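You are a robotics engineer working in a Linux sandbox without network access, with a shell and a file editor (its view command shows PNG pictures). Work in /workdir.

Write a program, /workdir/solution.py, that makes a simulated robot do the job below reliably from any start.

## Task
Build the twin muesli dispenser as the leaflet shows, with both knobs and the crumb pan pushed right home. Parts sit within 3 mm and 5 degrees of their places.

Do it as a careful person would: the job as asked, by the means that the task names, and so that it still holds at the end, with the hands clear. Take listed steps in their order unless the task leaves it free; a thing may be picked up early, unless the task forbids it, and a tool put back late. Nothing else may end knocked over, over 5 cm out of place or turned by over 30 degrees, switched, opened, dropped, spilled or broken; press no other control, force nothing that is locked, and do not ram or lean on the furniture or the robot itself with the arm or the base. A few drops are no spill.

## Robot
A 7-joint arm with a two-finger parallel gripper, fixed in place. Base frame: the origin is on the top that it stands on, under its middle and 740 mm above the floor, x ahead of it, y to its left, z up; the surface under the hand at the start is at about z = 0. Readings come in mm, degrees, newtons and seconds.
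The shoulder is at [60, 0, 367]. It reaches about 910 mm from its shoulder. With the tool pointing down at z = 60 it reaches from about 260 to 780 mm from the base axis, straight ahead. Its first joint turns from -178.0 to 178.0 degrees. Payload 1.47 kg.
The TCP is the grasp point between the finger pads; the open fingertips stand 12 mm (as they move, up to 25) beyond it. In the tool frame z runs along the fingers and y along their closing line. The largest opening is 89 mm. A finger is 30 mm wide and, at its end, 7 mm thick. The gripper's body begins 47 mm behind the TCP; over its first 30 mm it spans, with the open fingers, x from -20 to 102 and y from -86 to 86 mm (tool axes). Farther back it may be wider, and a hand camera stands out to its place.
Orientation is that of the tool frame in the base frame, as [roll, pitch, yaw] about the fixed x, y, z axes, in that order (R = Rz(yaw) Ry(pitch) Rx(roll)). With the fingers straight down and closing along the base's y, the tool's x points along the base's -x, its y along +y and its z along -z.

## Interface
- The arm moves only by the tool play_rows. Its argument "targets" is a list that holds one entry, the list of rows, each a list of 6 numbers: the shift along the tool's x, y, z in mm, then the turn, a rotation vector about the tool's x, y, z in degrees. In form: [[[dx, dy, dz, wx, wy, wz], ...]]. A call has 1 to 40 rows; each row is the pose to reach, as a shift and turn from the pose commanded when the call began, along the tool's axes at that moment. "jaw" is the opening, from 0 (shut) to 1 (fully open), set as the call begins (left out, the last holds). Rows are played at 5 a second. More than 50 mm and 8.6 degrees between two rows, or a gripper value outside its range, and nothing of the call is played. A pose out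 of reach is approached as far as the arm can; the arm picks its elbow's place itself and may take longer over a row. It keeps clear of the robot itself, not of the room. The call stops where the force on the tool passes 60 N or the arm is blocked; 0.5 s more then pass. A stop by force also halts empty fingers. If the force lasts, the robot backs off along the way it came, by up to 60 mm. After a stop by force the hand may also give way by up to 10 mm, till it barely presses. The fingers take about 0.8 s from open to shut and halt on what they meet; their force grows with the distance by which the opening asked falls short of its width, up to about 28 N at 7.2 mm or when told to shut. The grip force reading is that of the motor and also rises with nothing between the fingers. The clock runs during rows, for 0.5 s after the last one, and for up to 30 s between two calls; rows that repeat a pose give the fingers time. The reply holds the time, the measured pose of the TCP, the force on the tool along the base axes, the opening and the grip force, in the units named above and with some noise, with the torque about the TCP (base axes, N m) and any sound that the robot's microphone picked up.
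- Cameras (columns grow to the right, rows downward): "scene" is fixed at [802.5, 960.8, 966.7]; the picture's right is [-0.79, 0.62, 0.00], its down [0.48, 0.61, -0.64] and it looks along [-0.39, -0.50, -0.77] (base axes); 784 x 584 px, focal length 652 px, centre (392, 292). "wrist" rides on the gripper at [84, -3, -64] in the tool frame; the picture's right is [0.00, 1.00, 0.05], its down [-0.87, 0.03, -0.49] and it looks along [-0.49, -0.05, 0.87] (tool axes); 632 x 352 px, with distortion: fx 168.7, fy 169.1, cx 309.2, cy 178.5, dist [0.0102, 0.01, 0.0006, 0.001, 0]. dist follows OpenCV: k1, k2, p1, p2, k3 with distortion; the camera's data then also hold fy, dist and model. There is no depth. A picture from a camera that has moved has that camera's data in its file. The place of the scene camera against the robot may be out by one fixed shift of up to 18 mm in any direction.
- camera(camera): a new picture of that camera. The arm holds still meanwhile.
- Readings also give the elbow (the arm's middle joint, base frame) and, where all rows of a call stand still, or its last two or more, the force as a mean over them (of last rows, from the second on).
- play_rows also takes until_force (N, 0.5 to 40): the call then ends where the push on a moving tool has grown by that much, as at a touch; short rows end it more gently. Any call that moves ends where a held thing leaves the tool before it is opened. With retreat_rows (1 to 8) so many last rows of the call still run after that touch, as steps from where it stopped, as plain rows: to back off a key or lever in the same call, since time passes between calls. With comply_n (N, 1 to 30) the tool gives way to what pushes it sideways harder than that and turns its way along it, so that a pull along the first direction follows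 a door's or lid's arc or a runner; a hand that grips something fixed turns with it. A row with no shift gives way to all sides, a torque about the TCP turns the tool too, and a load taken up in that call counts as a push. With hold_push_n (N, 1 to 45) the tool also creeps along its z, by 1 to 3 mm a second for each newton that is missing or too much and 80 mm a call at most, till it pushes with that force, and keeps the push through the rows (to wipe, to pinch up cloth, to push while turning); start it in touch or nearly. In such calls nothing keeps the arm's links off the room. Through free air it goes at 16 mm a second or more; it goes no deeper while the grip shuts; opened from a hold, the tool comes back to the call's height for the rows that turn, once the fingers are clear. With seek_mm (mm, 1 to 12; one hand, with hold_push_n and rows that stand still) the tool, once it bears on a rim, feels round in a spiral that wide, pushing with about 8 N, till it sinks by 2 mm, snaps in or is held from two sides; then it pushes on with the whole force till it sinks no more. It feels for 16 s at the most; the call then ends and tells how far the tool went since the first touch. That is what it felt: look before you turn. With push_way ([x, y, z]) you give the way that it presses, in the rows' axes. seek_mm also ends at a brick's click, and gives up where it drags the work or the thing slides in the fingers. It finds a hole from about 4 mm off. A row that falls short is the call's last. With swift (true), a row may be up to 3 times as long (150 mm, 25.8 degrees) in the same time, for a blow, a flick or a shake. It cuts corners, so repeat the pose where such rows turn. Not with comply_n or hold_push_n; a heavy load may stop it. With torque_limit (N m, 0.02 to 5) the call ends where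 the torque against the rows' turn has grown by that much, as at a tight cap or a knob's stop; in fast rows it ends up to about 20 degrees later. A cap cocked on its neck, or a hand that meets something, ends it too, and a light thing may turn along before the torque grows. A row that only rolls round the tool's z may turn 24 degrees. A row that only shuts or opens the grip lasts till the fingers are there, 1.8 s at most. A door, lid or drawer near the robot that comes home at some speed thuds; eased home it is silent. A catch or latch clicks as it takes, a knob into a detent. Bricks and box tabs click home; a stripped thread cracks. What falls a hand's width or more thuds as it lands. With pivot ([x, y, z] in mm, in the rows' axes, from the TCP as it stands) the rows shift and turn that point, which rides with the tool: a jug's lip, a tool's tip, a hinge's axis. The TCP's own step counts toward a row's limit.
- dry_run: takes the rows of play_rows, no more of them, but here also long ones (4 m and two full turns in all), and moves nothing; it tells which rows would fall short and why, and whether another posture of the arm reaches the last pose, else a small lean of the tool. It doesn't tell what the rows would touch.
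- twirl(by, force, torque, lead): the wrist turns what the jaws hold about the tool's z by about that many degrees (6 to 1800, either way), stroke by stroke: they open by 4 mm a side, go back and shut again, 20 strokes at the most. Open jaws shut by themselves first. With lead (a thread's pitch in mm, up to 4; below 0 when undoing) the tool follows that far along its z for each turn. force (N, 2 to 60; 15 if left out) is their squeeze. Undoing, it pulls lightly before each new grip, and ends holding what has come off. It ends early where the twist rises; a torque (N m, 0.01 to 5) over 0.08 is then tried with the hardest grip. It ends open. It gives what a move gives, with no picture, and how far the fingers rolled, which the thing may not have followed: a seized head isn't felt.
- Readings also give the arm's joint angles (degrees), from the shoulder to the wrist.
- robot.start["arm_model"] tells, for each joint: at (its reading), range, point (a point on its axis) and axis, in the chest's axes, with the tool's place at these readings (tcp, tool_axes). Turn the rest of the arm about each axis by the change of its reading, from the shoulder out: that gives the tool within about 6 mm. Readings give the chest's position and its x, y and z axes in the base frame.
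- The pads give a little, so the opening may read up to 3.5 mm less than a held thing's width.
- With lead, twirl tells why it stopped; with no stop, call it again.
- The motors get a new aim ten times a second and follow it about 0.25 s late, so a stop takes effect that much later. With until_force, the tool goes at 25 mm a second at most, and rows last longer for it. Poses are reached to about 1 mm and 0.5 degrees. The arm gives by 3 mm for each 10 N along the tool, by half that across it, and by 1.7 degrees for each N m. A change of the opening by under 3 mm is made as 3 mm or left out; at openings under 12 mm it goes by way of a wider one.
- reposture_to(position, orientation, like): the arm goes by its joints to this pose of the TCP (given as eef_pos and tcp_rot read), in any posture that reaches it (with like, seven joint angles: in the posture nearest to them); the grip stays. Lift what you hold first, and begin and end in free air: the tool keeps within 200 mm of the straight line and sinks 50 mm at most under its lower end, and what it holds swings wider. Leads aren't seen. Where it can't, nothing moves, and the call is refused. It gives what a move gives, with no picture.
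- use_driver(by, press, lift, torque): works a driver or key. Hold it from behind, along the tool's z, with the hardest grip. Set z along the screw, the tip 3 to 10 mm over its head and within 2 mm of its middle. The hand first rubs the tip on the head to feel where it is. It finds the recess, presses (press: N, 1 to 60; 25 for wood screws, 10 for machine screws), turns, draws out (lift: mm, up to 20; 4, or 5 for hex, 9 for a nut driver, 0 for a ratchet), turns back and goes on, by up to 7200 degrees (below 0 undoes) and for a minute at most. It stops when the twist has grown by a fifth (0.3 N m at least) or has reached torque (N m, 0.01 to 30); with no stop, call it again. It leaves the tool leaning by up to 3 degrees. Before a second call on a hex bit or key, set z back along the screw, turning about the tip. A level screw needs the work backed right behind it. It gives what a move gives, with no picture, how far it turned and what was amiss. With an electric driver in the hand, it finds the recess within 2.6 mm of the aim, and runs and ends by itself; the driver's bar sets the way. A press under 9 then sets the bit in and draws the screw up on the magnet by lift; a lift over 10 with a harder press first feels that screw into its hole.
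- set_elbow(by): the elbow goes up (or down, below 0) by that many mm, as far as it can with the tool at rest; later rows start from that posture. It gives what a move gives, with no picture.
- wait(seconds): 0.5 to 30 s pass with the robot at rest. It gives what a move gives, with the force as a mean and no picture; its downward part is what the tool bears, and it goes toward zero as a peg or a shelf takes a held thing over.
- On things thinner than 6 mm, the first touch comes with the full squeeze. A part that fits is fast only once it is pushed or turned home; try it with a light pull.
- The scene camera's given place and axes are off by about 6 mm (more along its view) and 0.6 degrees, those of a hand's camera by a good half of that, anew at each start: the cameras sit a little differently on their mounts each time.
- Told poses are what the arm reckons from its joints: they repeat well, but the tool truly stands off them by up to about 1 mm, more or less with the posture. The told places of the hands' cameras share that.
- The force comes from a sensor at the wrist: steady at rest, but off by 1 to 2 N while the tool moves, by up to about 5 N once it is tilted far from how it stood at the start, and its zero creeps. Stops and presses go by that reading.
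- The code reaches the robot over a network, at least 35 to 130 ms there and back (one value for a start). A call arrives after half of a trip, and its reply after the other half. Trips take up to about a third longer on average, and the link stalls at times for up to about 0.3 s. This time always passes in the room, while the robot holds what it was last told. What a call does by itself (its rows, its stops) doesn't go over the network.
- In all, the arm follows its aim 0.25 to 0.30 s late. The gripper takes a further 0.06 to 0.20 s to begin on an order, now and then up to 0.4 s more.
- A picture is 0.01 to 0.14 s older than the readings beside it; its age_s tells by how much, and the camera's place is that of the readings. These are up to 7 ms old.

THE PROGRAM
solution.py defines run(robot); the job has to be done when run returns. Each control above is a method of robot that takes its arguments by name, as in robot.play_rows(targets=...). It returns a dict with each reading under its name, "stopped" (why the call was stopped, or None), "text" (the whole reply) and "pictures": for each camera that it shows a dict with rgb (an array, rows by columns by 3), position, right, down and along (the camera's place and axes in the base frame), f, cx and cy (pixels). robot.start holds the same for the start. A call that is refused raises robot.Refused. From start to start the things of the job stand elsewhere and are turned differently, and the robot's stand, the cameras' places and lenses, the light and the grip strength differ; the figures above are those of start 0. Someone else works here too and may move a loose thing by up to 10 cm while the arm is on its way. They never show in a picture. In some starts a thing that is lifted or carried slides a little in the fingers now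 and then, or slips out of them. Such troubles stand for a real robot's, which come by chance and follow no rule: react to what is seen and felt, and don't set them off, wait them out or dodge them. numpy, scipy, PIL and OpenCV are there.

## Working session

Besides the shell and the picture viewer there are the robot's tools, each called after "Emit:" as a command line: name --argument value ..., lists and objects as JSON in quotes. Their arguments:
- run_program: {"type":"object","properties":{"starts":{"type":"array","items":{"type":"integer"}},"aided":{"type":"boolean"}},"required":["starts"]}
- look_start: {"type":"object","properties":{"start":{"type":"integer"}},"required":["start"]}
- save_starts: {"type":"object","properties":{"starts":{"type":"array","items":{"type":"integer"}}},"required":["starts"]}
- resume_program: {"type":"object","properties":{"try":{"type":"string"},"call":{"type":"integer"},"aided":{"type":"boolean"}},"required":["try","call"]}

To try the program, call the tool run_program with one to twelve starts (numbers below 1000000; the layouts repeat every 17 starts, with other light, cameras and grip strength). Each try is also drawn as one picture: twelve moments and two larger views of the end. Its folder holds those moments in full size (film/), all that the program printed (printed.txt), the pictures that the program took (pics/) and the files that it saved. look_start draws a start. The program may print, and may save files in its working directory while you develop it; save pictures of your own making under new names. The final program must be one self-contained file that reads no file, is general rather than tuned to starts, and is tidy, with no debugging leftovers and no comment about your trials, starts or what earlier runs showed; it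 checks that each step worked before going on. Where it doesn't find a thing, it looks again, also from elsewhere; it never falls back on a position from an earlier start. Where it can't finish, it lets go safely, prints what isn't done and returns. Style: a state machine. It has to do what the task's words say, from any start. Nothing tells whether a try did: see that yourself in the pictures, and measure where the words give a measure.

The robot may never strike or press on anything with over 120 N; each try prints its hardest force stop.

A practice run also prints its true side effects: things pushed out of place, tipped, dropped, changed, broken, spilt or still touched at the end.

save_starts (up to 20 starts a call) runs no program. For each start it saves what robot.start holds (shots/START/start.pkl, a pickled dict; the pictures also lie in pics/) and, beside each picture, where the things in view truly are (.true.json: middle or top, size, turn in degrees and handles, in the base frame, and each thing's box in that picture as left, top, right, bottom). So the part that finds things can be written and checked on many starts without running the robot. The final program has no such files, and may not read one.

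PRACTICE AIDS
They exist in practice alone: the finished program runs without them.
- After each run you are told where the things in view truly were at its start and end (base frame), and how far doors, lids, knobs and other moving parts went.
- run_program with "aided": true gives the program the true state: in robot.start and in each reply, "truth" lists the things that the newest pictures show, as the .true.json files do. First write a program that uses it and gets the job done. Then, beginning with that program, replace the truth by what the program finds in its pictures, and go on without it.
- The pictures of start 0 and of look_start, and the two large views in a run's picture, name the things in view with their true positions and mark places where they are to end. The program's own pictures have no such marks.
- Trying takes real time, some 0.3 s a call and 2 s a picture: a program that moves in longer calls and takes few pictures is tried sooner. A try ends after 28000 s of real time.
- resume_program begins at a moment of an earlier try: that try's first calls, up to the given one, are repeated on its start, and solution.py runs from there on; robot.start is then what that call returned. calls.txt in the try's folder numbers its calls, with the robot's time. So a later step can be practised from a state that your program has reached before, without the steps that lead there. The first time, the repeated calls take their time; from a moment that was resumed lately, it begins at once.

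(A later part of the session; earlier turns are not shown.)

View /workdir/v/a.png

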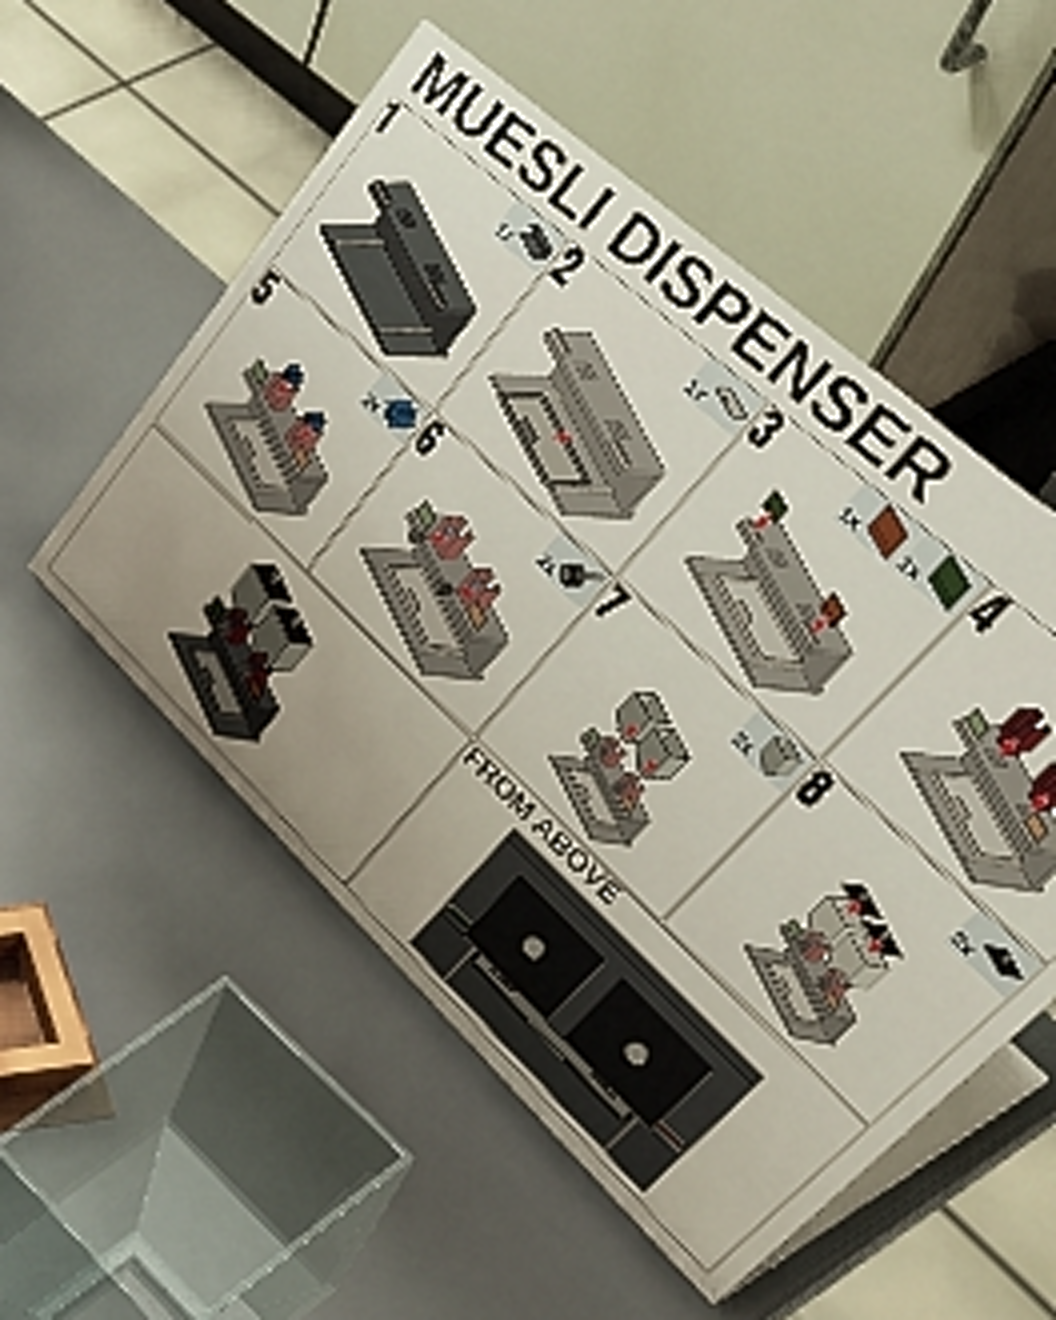

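View /workdir/v/b.png

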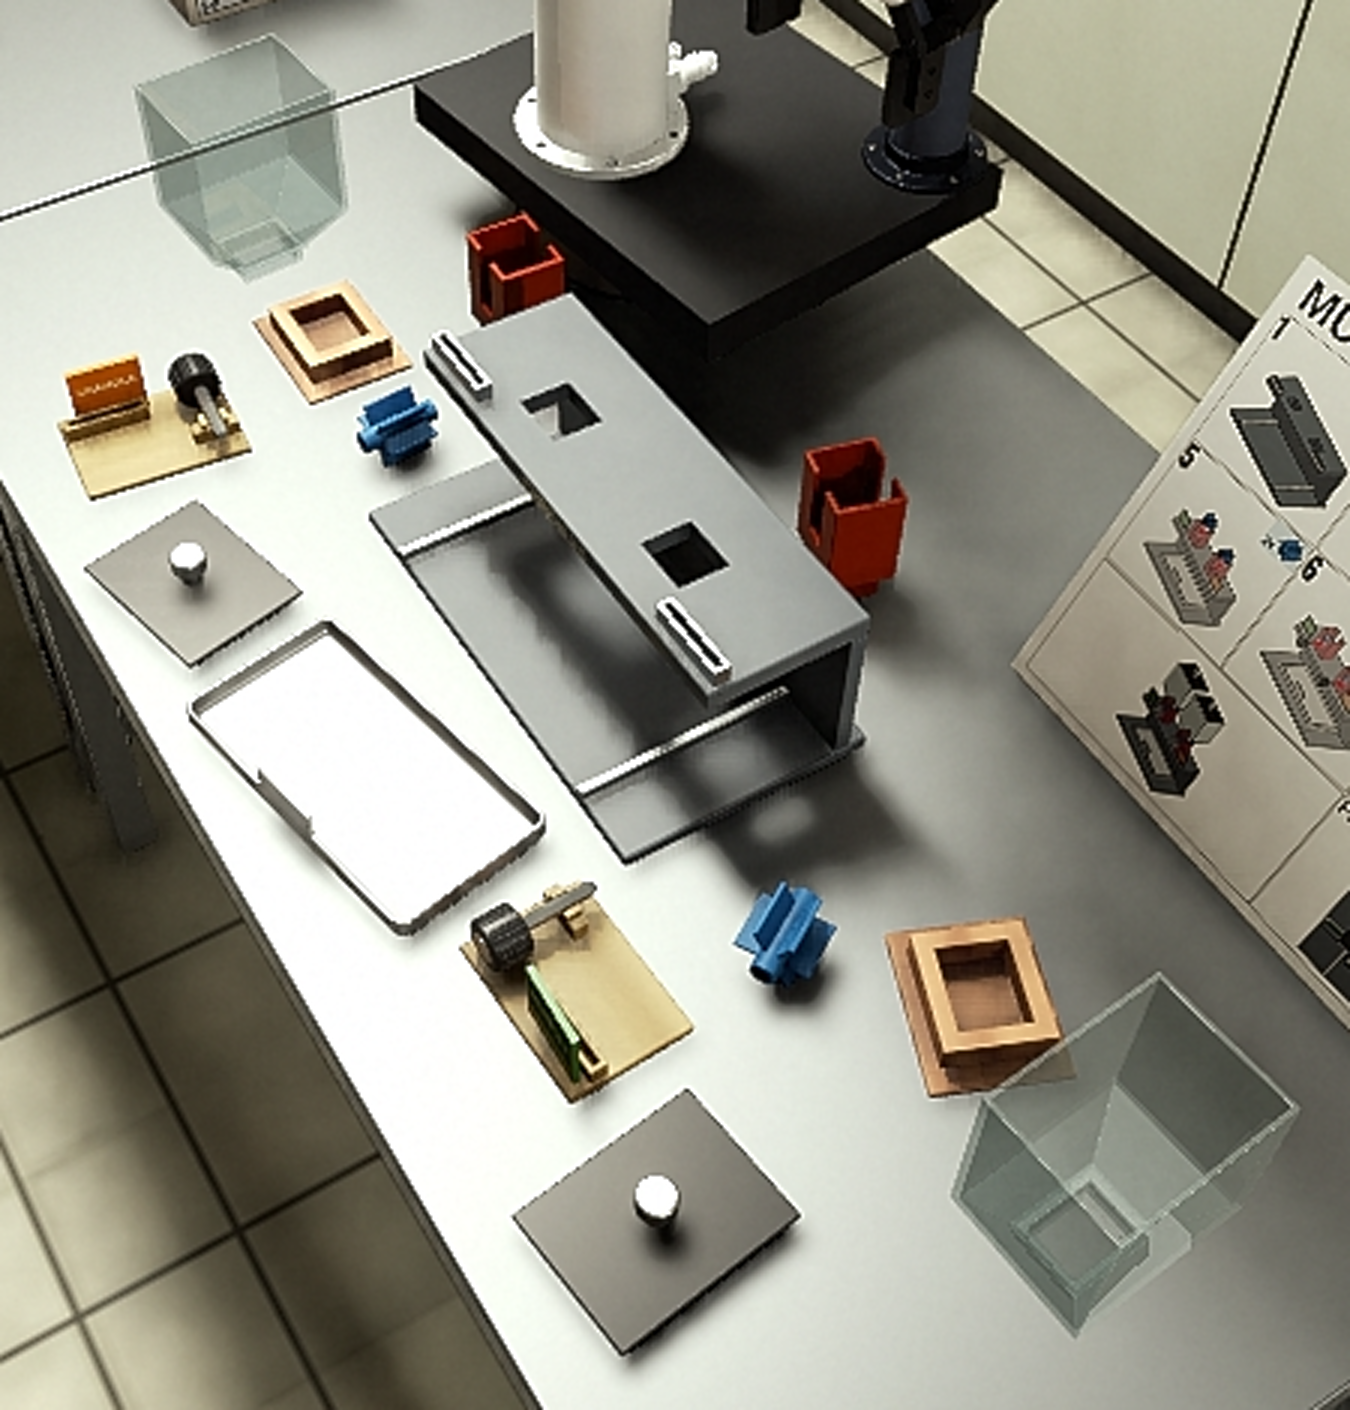

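```bash
cd /workdir && cat > mont.py <<'E'
import sys,cv2,numpy as np
def mont(ims,cols,out,s=1.0,labels=None):
    ims=[cv2.imread(i) if isinstance(i,str) else i for i in ims]
    ims=[cv2.resize(i,None,fx=s,fy=s,interpolation=cv2.INTER_AREA if s<1 else cv2.INTER_CUBIC) if s!=1 else i.copy() for i in ims]
    h=max(i.shape[0] for i in ims);w=max(i.shape[1] for i in ims)
    rows=(len(ims)+cols-1)//cols
    M=np.zeros((rows*h,cols*w,3),np.uint8)
    for k,i in enumerate(ims):
        if i.ndim==2: i=cv2.cvtColor(i,cv2.COLOR_GRAY2BGR)
        if labels: cv2.putText(i,str(labels[k]),(4,16),0,0.55,(0,255,255),2)
        M[k//cols*h:k//cols*h+i.shape[0],k%cols*w:k%cols*w+i.shape[1]]=i
    cv2.imwrite(out,M)
if __name__=='__main__':
    mont(sys.argv[4:],int(sys.argv[2]),sys.argv[1],float(sys.argv[3]),[a.split('/')[-1][:3] for a in sys.argv[4:]])
E
python3 - <<'E'
from mont import mont
for k,r in enumerate([range(1,5),range(5,9),range(9,13),range(13,17)]):
    mont([f'shots/{s}/pics/000_scene.png' for s in r],2,f'v/m{k}.png',1.0,list(r))
E
```

```text
(no output)
```

View /workdir/v/m0.png

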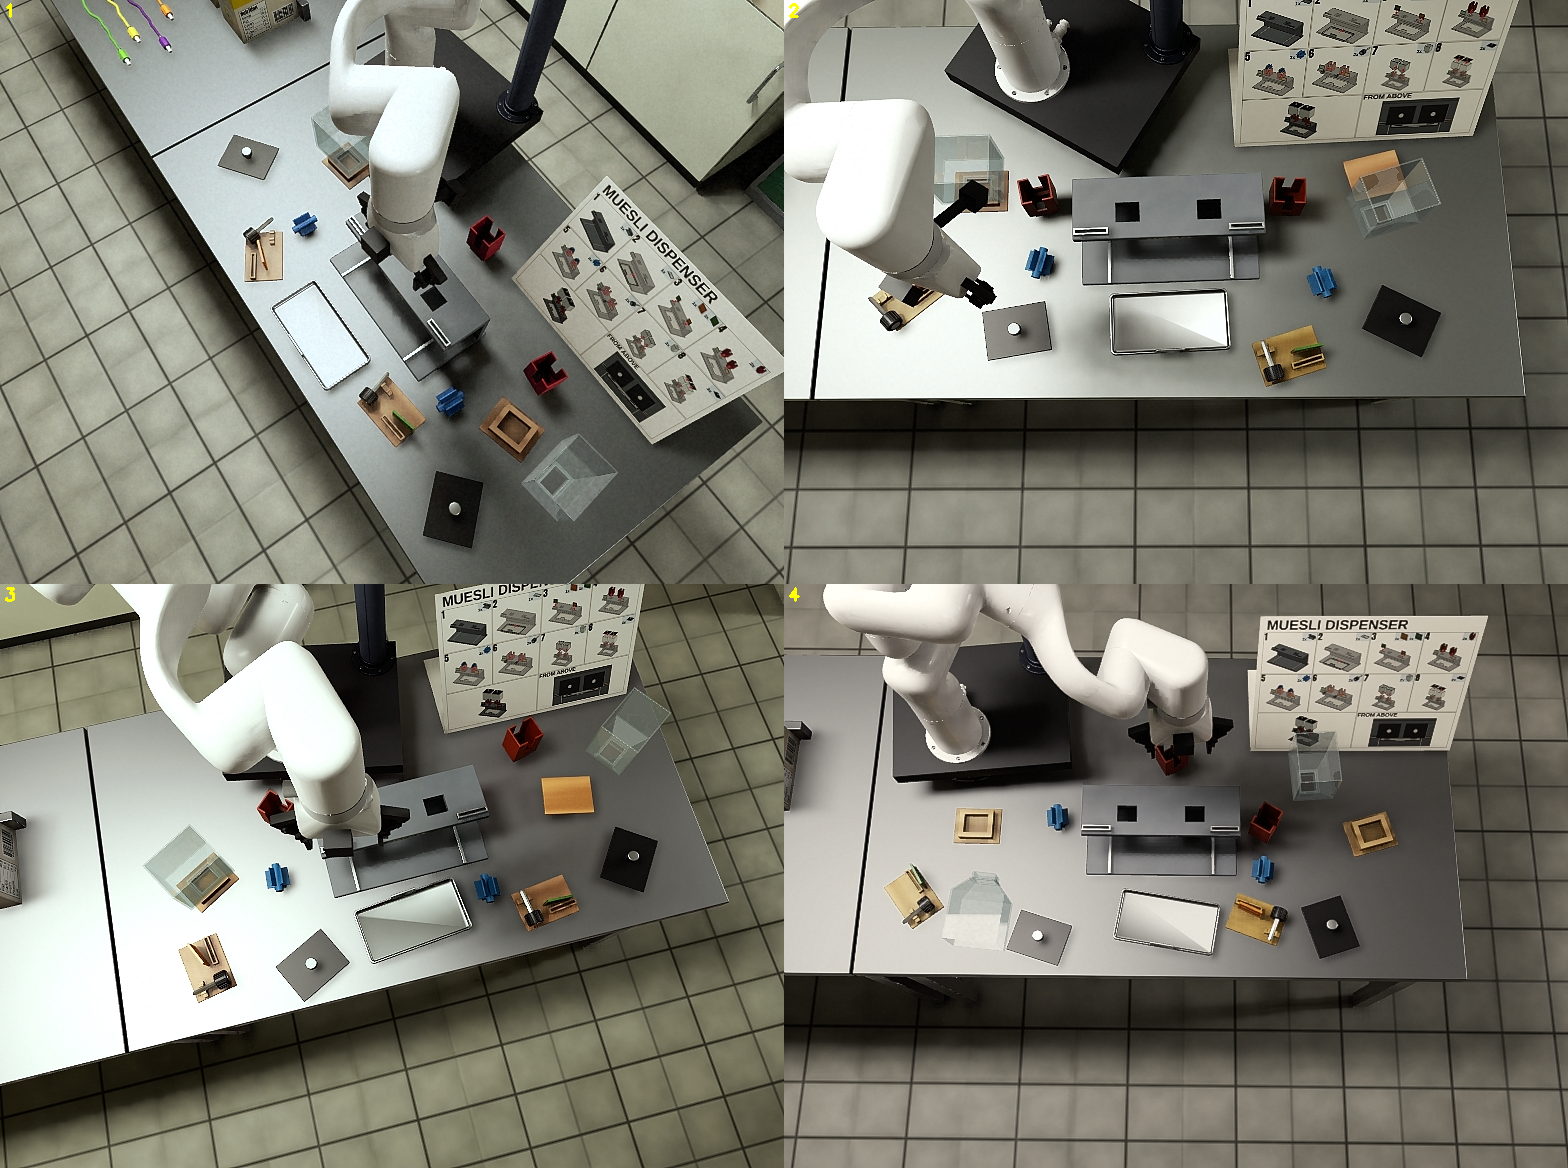

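View /workdir/v/m1.png

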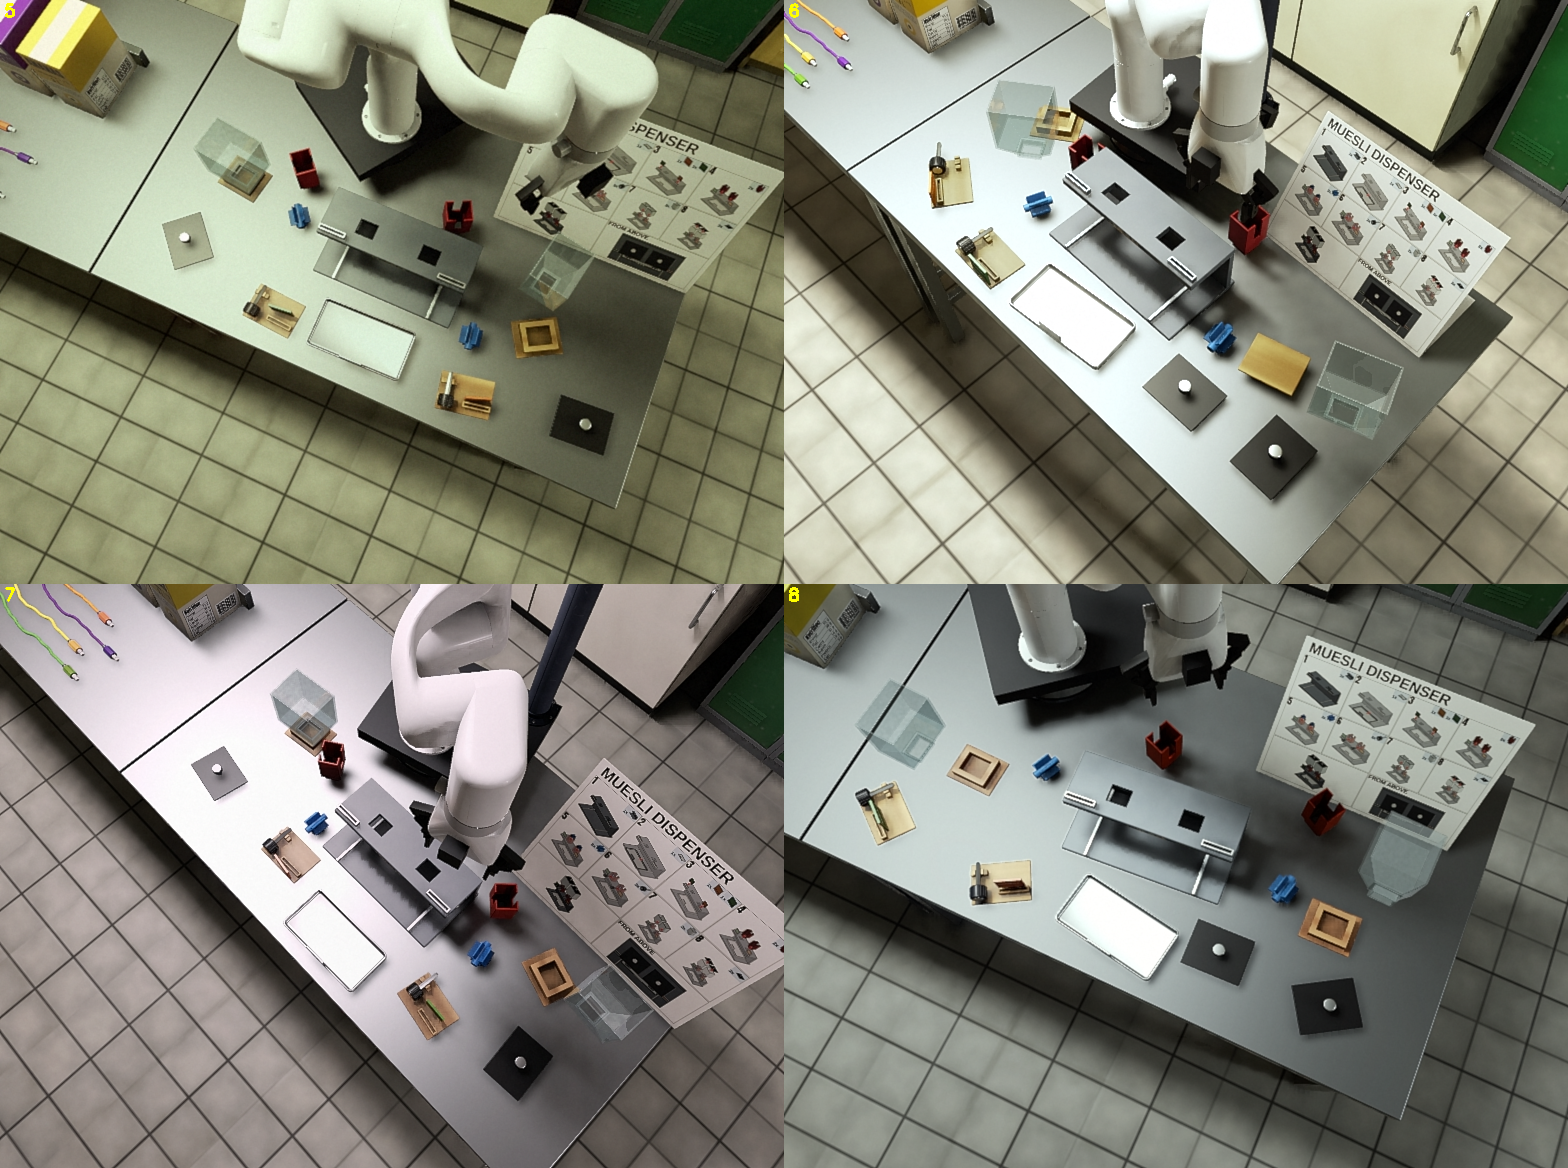

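View /workdir/v/m2.png

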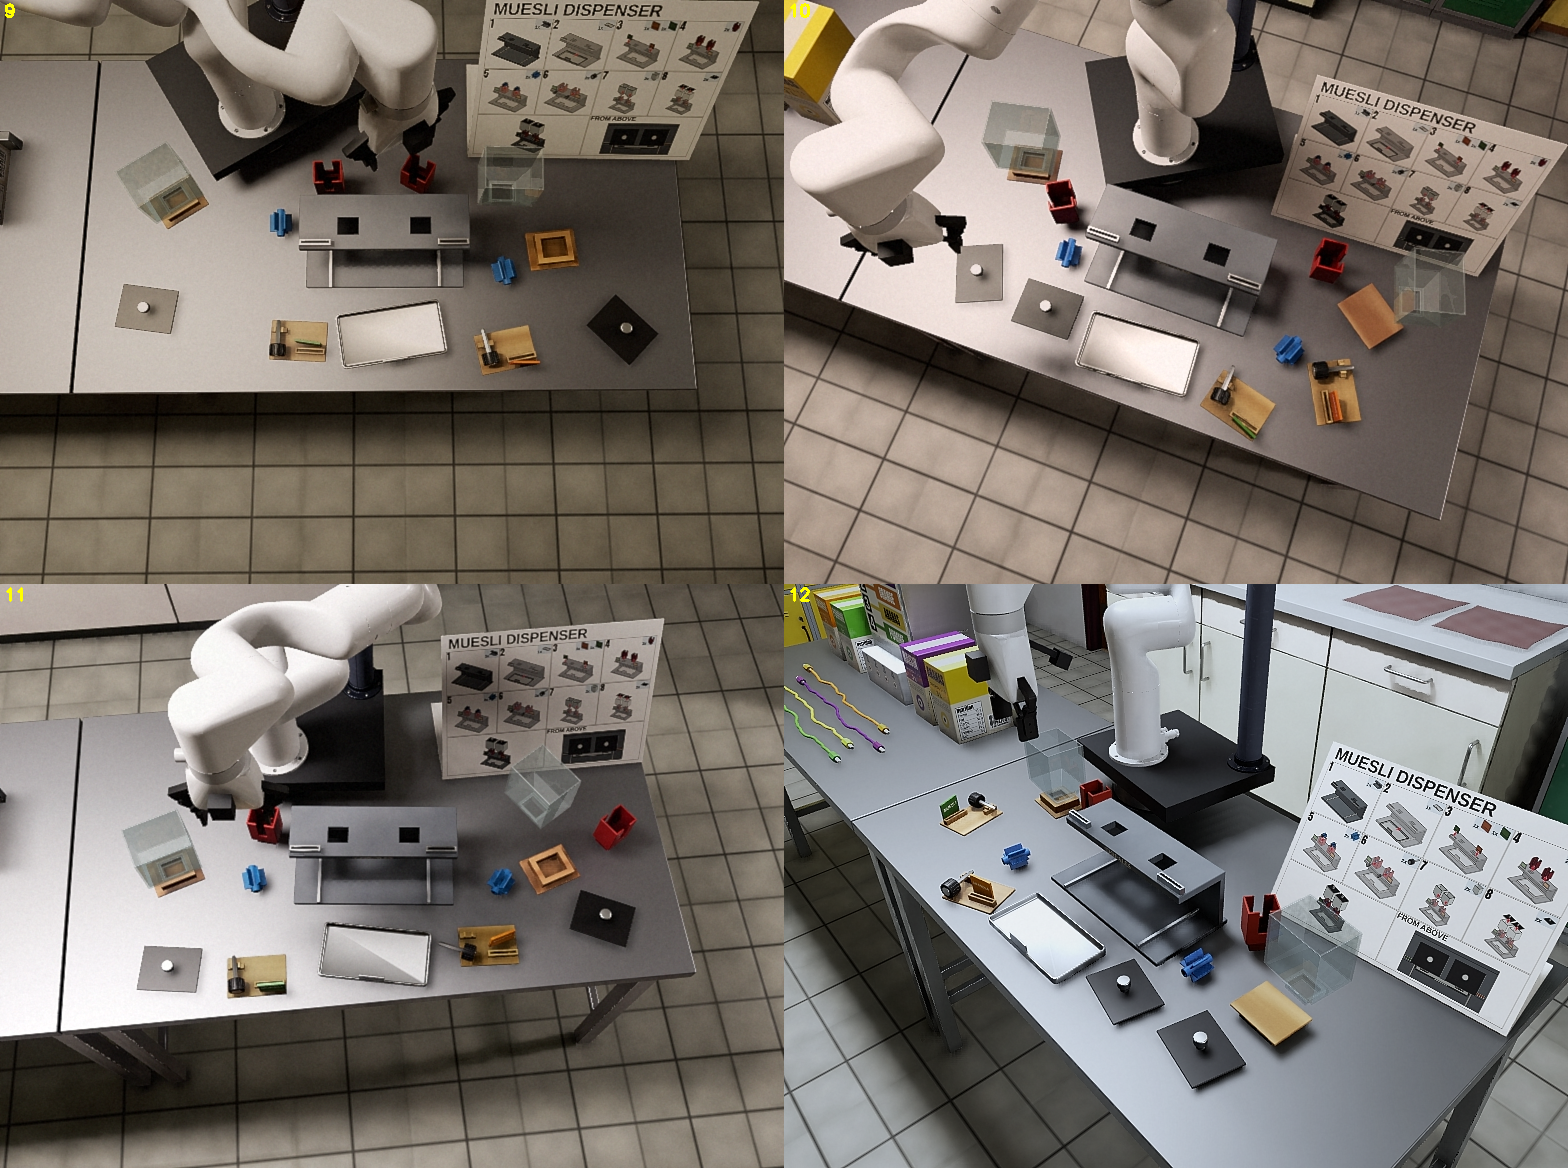

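View /workdir/v/m3.png

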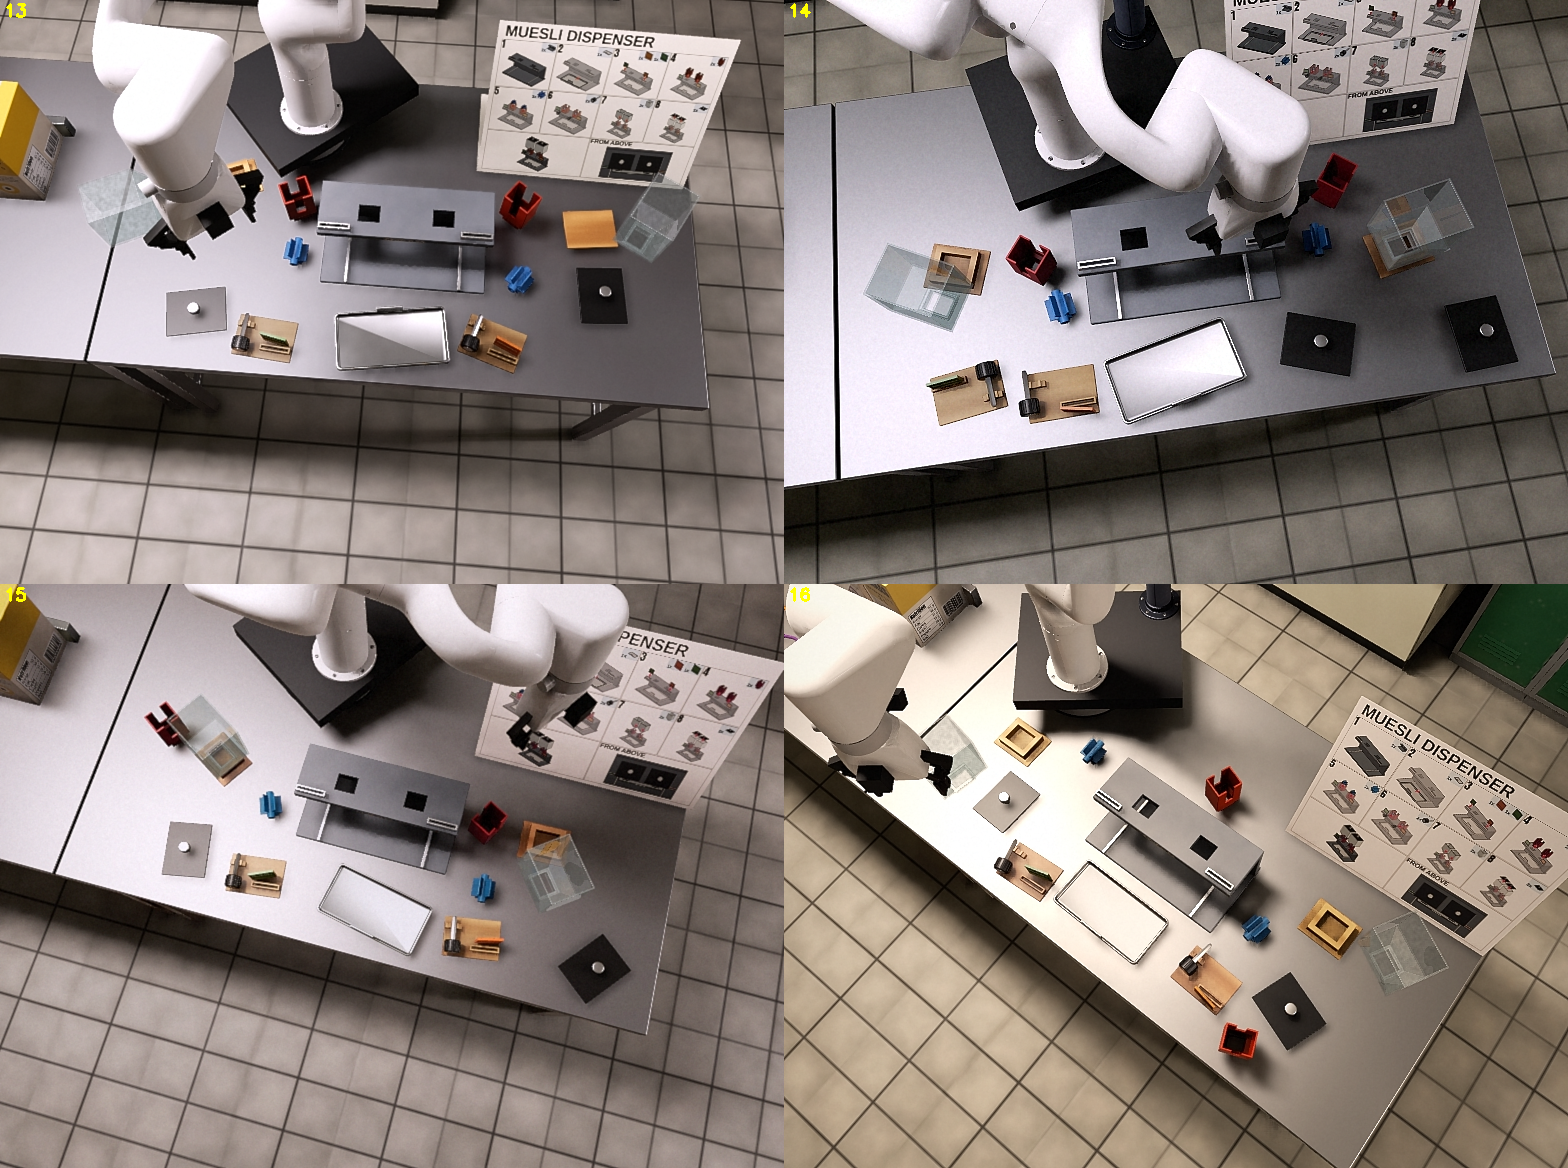

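```bash
cd /workdir && python3 - <<'E'
import pickle,numpy as np
from scipy.spatial.transform import Rotation as Ro
np.set_printoptions(precision=2,suppress=True,linewidth=200)
for s in range(17):
    d=pickle.load(open(f'shots/{s}/start.pkl','rb'))
    R=Ro.from_euler('xyz',d['tcp_rot'],degrees=True).as_matrix(); p=np.array(d['eef_pos'])
    w=d['pictures']['wrist']; c=d['pictures']['scene']
    print(s,p,d['tcp_rot'],'cam',R.T@(w['position']-p),R.T@w['along'],w['f'],w['rgb'].shape[:2],w['dist'][:2],'| scene',c['position'].round(),c['f'],c['rgb'].shape[:2],c.get('dist'))
E
cat > base.py <<'E'
import numpy as np, cv2, pickle
from scipy.spatial.transform import Rotation as Ro
np.set_printoptions(precision=2,suppress=True,linewidth=200)
def Rz(a): return Ro.from_euler('z',a,degrees=True).as_matrix()
def Rx(a): return Ro.from_euler('x',a,degrees=True).as_matrix()
def Ry(a): return Ro.from_euler('y',a,degrees=True).as_matrix()
def down(head):
    # tool x points along heading head
    return Rz(head)@np.diag([1.,-1,-1])
class Arm:
    def __init__(s,robot):
        s.r=robot; s.take(robot.start); s.shots=[]
    def take(s,o):
        s.o=o; s.p=np.array(o['eef_pos']); s.R=Ro.from_euler('xyz',o['tcp_rot'],degrees=True).as_matrix(); s.q=np.array(o['joint angles']); return o
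    def rows(s,poses):
        return [[*map(float,s.R.T@(p-s.p)),*map(float,Ro.from_matrix(s.R.T@R).as_rotvec(degrees=True))] for p,R in poses]
    def go(s,p=None,R=None,step=40,hold=1,**kw):
        p=s.p if p is None else np.array(p,float); R=s.R if R is None else R
        w=Ro.from_matrix(s.R.T@R).as_rotvec(degrees=True)
        n=int(max(1,np.ceil(np.linalg.norm(p-s.p)/step),np.ceil(np.linalg.norm(w)/8)))
        P=[(s.p+(p-s.p)*k/n,s.R@Ro.from_rotvec(w*k/n,degrees=True).as_matrix()) for k in range(1,n+1)]
        P+=[P[-1]]*hold
        return s.take(s.r.play_rows(targets=[s.rows(P)],**kw))
    def head(s): return np.degrees(np.arctan2(s.R[1,0],s.R[0,0]))
    def travel(s,p,head,z=300):
        p=np.array(p,float)
        if s.p[2]<z-1 or s.R[2,2]>-0.999: s.go([*s.p[:2],max(z,s.p[2])],down(s.head()))
        az0=np.degrees(np.arctan2(s.p[1],s.p[0]-60)); az1=np.degrees(np.arctan2(p[1],p[0]-60))
        wrap=lambda a:(a+180)%360-180
        h0=s.head(); j=s.q[6]+(az1-az0)
        d=wrap(head-h0)
        d=min([d,d-360,d+360],key=lambda x:abs(j-x))
        n=int(abs(d)//120)+1; p0=s.p.copy(); p1=np.array([*p[:2],max(z,p[2])])
        for k in range(1,n+1): s.go(p0+(p1-p0)*k/n,down(h0+d*k/n))
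    def shot(s,cam='wrist',tag=''):
        o=s.r.camera(camera=cam); pic=o['pictures'][cam]
        s.shots.append(dict(tag=tag,cam=cam,pic=pic,p=s.p.copy(),R=s.R.copy(),truth=o.get('truth'))); return pic
    def save(s): pickle.dump(s.shots,open('shots.pkl','wb'))
E
cat base.py > solution.py; cat >> solution.py <<'E'
def run(robot):
    a=Arm(robot)
    print(robot.start.get('truth'))
    o=a.go(a.p+[0,0,-20]); print(o['text'],o.keys(),o['pictures'].keys())
    o=robot.camera(camera='wrist'); print(o['text'],o.keys())
    def look(tag,c,head,z,tilt=0,back=30):
        R=down(head)@Ry(tilt)
        p=np.array([c[0],c[1],z])+Rz(head)@[-back,0,0]
        a.travel(p,head,z=240); o=a.go(p,R); o=a.go(p,R,hold=0)
        print(tag,p,a.p,a.q,o['stopped'],o['clock'],o['force'])
        a.shot(tag=tag)
    look('leaf',[30,640],0,300,-25,0)
    look('leaf',[60,660],0,260,-35,0)
    for h in (0,90,160): look('stand',[300,313],h,200)
    look('stand',[420,300],-6,170,-25,0)
    for h in (0,90,160): look('chute',[151,374],h,165)
    for h in (-20,23,68,113,158): look('wheel',[370,565],h,65,0,20)
    for h in (-4,41,86,131,176): look('knob',[471,473],h,72,0,20)
    for h in (-9,81,171): look('tag',[508,535],h,72,0,10)
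    for h in (0,90): look('lid',[526,645],h,60,0,10)
    for h in (4,94): look('pan',[500,317],h,100,0,10)
    for h in (0,88,170): look('hopper',[363,784],h,180,0,20)
    a.save()
E
```

```text
0 [205.1 373.8 415.2] [180.0, 0.0, -180.0] cam [ 84.8  -2.5 -64.5] [-0.49 -0.05  0.87] 168.7 (352, 632) [0.01 0.01] | scene [802. 961. 967.] 651.5 (584, 784) None
1 [398.3 355.5 349.8] [180.0, 0.0, -180.0] cam [ 93.6  -2.6 -66.8] [-0.56 -0.01  0.83] 160.4 (352, 632) [-0.03  0.  ] | scene [ 648.  619. 1151.] 587.3 (584, 784) None
2 [437.3 175.6 320.3] [179.9, 0.0, 180.0] cam [ 89.     4.81 -64.69] [-0.45  0.05  0.89] 172.2 (352, 632) [-0.04  0.02] | scene [ 475.  535. 1215.] 705.4 (584, 784) None
3 [375.  121.7 399.3] [180.0, 0.0, -180.0] cam [ 84.7   3.  -63.6] [-0.53  0.06  0.84] 160.9 (352, 632) [-0.03  0.01] | scene [ 636.  184. 1188.] 608.3 (584, 784) None
4 [208.9 424.2 286.6] [180.0, 0.0, 180.0] cam [ 88.6   1.7 -66.5] [-0.58 -0.04  0.81] 162.3 (352, 632) [-0.03  0.01] | scene [ 797.  367. 1568.] 802.3 (584, 784) None
5 [450.4  40.2 408.8] [180.0, 0.0, 179.7] cam [ 94.31   1.31 -65.2 ] [-0.54 -0.05  0.84] 170.7 (352, 632) [-0.03  0.01] | scene [ 639. -374. 1237.] 583.5 (584, 784) None
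6 [346.4 406.7 422.6] [180.0, 0.0, -179.9] cam [ 93.71  -3.94 -68.4 ] [-0.45  0.03  0.89] 219.7 (352, 632) [-0.01 -0.01] | scene [ 944.  788. 1327.] 802.3 (584, 784) None
7 [382.2 216.2 389.1] [180.0, 0.0, 180.0] cam [ 89.5   3.7 -63.1] [-0.49  0.07  0.87] 220.1 (352, 632) [-0.03 -0.  ] | scene [ 706.  283. 1208.] 602.5 (584, 784) None
8 [380.2 161.5 374.7] [180.0, 0.0, 180.0] cam [ 89.8  -0.1 -68.6] [-0.56 -0.06  0.83] 174.0 (352, 632) [-0.    0.01] | scene [ 879.   -4. 1186.] 660.8 (584, 784) None
9 [366.7 135.2 376.6] [-179.8, 0.0, -179.9] cam [ 84.5    1.62 -64.51] [-0.52 -0.01  0.86] 212.1 (352, 632) [ 0.   -0.01] | scene [ 692.  -80. 1255.] 640.5 (584, 784) None
10 [ 292.2 -403.6  312.1] [179.9, 0.0, -179.9] cam [ 94.7    2.69 -69.2 ] [-0.58 -0.01  0.81] 155.1 (352, 632) [-0.01  0.  ] | scene [ 677.  -91. 1198.] 633.0 (584, 784) None
11 [364.1 -12.7 391.5] [-180.0, 0.0, -180.0] cam [ 92.3   4.2 -66.8] [-0.58 -0.01  0.82] 232.9 (352, 632) [-0.05 -0.  ] | scene [ 958.  203. 1474.] 802.3 (584, 784) None
12 [374.1 135.8 310. ] [-180.0, 0.0, -180.0] cam [ 87.1  -1.3 -63.4] [-0.44  0.05  0.9 ] 169.0 (352, 632) [-0.01  0.01] | scene [ 754. 1117.  795.] 677.9 (584, 784) None
13 [ 351.3 -306.5  406.6] [180.0, 0.0, 180.0] cam [ 88.4   0.6 -66.5] [-0.47  0.03  0.88] 193.9 (352, 632) [-0.04  0.03] | scene [ 801. -338. 1230.] 649.6 (584, 784) None
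14 [393.1 157.6 313.9] [-179.9, 0.2, -179.9] cam [ 86.47   0.64 -65.2 ] [-0.52 -0.02  0.85] 220.3 (352, 632) [-0.01 -0.01] | scene [ 672.  -44. 1193.] 710.2 (584, 784) None
15 [465.9  81.1 318.7] [180.0, 0.0, 180.0] cam [ 93.1   1.7 -64.2] [-0.57  0.01  0.82] 162.5 (352, 632) [0.01 0.  ] | scene [ 657. -379. 1220.] 623.1 (584, 784) None
16 [ 454.4 -194.4  352.9] [-180.0, 0.1, 180.0] cam [ 84.69  -4.5  -64.55] [-0.45  0.03  0.89] 216.8 (352, 632) [ 0.01 -0.01] | scene [ 882.  204. 1214.] 627.0 (584, 784) None
```

Emit:
run_program --starts '[0]' --aided true

```text
start 0: the program ran to its end; ended at 208 s after 153 calls; force stops 0; side effects: none; picture: runs/003_start0/film.png
truly, at the start (base frame, mm): crumb pan middle [487.0, 317.0, 18.0], turned 94.0 degrees; muesli tag middle [508.0, 535.0, 29.0], turned -99.0 degrees; chute middle [187.0, 66.0, 48.0], turned 81.0 degrees; paddle wheel middle [311.0, 96.0, 20.0], turned 88.0 degrees; portion knob middle [404.0, -4.0, 22.0], turned -13.0 degrees; hopper middle [279.0, -138.0, 76.0], turned 178.0 degrees; hopper lid middle [491.0, 124.0, 16.0], turned -84.0 degrees; granola tag middle [454.0, -48.0, 29.0], turned 166.0 degrees; chute middle [151.0, 374.0, 48.0], turned -112.0 degrees; paddle wheel middle [370.0, 565.0, 20.0], turned 113.0 degrees; portion knob middle [471.0, 473.0, 22.0], turned 86.0 degrees; hopper middle [363.0, 784.0, 76.0], turned 178.0 degrees; hopper lid middle [526.0, 645.0, 16.0], turned 0.0 degrees; dispenser stand middle [300.0, 313.0, 70.0], turned 84.0 degrees
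truly, at the end (base frame, mm): crumb pan middle [487.0, 317.0, 18.0], turned 94.0 degrees; muesli tag middle [508.0, 535.0, 29.0], turned -99.0 degrees; chute middle [187.0, 66.0, 48.0], turned 81.0 degrees; paddle wheel middle [311.0, 96.0, 20.0], turned 88.0 degrees; portion knob middle [404.0, -4.0, 22.0], turned -13.0 degrees; hopper middle [279.0, -138.0, 76.0], turned 178.0 degrees; hopper lid middle [491.0, 124.0, 16.0], turned -84.0 degrees; granola tag middle [454.0, -48.0, 29.0], turned 166.0 degrees; chute middle [151.0, 374.0, 48.0], turned -112.0 degrees; paddle wheel middle [370.0, 565.0, 20.0], turned 113.0 degrees; portion knob middle [471.0, 473.0, 22.0], turned 86.0 degrees; hopper middle [363.0, 784.0, 76.0], turned 178.0 degrees; hopper lid middle [526.0, 645.0, 16.0], turned 0.0 degrees; hopper holder middle [306.0, 656.0, 11.0], turned 60.0 degrees; parts rest middle [476.0, 512.0, 11.0], turned 86.0 degrees; leaflet middle [52.0, 719.0, 133.0], turned 82.0 degrees
]
chute [179.19 363.74 165.  ] [179.  364.4 164.3] [101.5   1.4 -29.4 146.4   0.9  32.5 -89. ] None 65.7 [-0.1, 0.2, 0.1]
wheel [351.21 571.84  65.  ] [351.2 572.   64.8] [ 88.8  61.7 -36.9  78.7  41.7  53.3  61.2] None 76.2 [0.2, -0.1, -0.1]
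wheel [351.59 557.19  65.  ] [352.  557.3  65.5] [ 85.5  57.  -30.7  83.6  34.6  49.1  20.5] None 83.1 [-0.1, 0.0, 0.2]
wheel [362.51 546.46  65.  ] [362.5 547.9  65.9] [ 79.7  54.1 -23.9  85.4  26.9  46.2 -22.2] None 89.7 [-0.2, -0.1, 0.2]
wheel [377.81 546.59  65.  ] [377.9 547.1  65.2] [ 72.8  53.8 -17.   83.6  19.9  45.4 -64.4] None 96.6 [-0.1, 0.0, 0.2]
wheel [388.54 557.51  65.  ] [388.6 557.9  64.9] [  68.5   56.   -12.3   78.    13.5   47.6 -106. ] None 103.4 [-0.1, 0.0, 0.1]
knob [451.05 474.4   72.  ] [451.  474.2  72.2] [ 78.5  55.9 -36.1  87.9  39.7  49.8  32. ] None 114.1 [0.0, 0.0, 0.0]
knob [455.91 459.88  72.  ] [455.8 460.3  72.7] [ 73.9  52.2 -30.2  91.1  33.6  46.  -11.5] None 120.8 [-0.1, 0.1, 0.1]
knob [469.6  453.05  72.  ] [469.8 453.   72.1] [ 67.   50.7 -23.3  90.4  25.8  44.3 -53.3] None 127.5 [-0.2, 0.3, 0.0]
knob [484.12 457.91  72.  ] [483.8 458.   72.5] [ 60.8  51.5 -17.3  86.4  19.6  45.3 -95.2] None 134.3 [-0.3, 0.1, -0.1]
knob [490.95 471.6   72.  ] [491.  471.7  72.6] [  55.3   53.2  -10.3   81.6   11.7   46.4 -134.9] None 141.0 [-0.1, 0.1, 0.1]
tag [498.12 536.56  72.  ] [498.4 536.7  72.5] [ 69.1  71.2 -36.6  56.3  39.2  62.9  44.4] None 152.2 [-0.3, 0.0, 0.1]
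tag [506.44 525.12  72.  ] [506.2 525.1  72.9] [ 63.1  67.  -24.9  59.2  27.3  59.  -43.6] None 160.2 [-0.2, 0.3, 0.1]
tag [517.88 533.44  72.  ] [518.3 533.3  72.7] [  54.8   69.1  -11.3   51.5   12.2   60.2 -126.5] None 168.3 [-0.1, 0.1, 0.0]
lid [516. 645.  60.] [513.2 559.8 218.2] [ 52.6  70.3  -7.2  24.9   6.8  84.3 -74. ] None 174.6 [0.0, 0.5, 0.1]
lid [526. 635.  60.] [511.1 561.6 213.6] [ 52.6  70.8  -6.5  24.6   6.1  84.3 -71.5] None 178.2 [0.2, 0.2, 0.0]
pan [490.02 316.3  100.  ] [490.4 317.2 101.3] [ 55.5  34.3 -19.7 112.7  18.5  36.1  19.9] None 185.5 [0.1, 0.1, 0.0]
pan [500.7  307.02 100.  ] [501.  307.2 100.1] [ 45.   33.4 -10.5 112.3  10.2  35.2 -66.2] None 193.0 [0.3, 0.0, -0.1]
hopper [343. 784. 180.] [390.4 633.2 238.8] [64.4 67.9 -8.6 25.8  7.9 86.5 31.3] None 199.1 [0.1, 0.2, 0.1]
hopper [362.3  764.01 180.  ] [388.4 633.8 237.8] [63.9 70.8 -7.5 20.4  7.1 89.  30.4] None 202.7 [0.2, 0.1, 0.0]
hopper [382.7  780.53 180.  ] [386.  635.2 237.8] [64.  70.9 -6.9 20.2  6.5 89.  25.3] None 207.4 [0.1, 0.2, 0.0]
```

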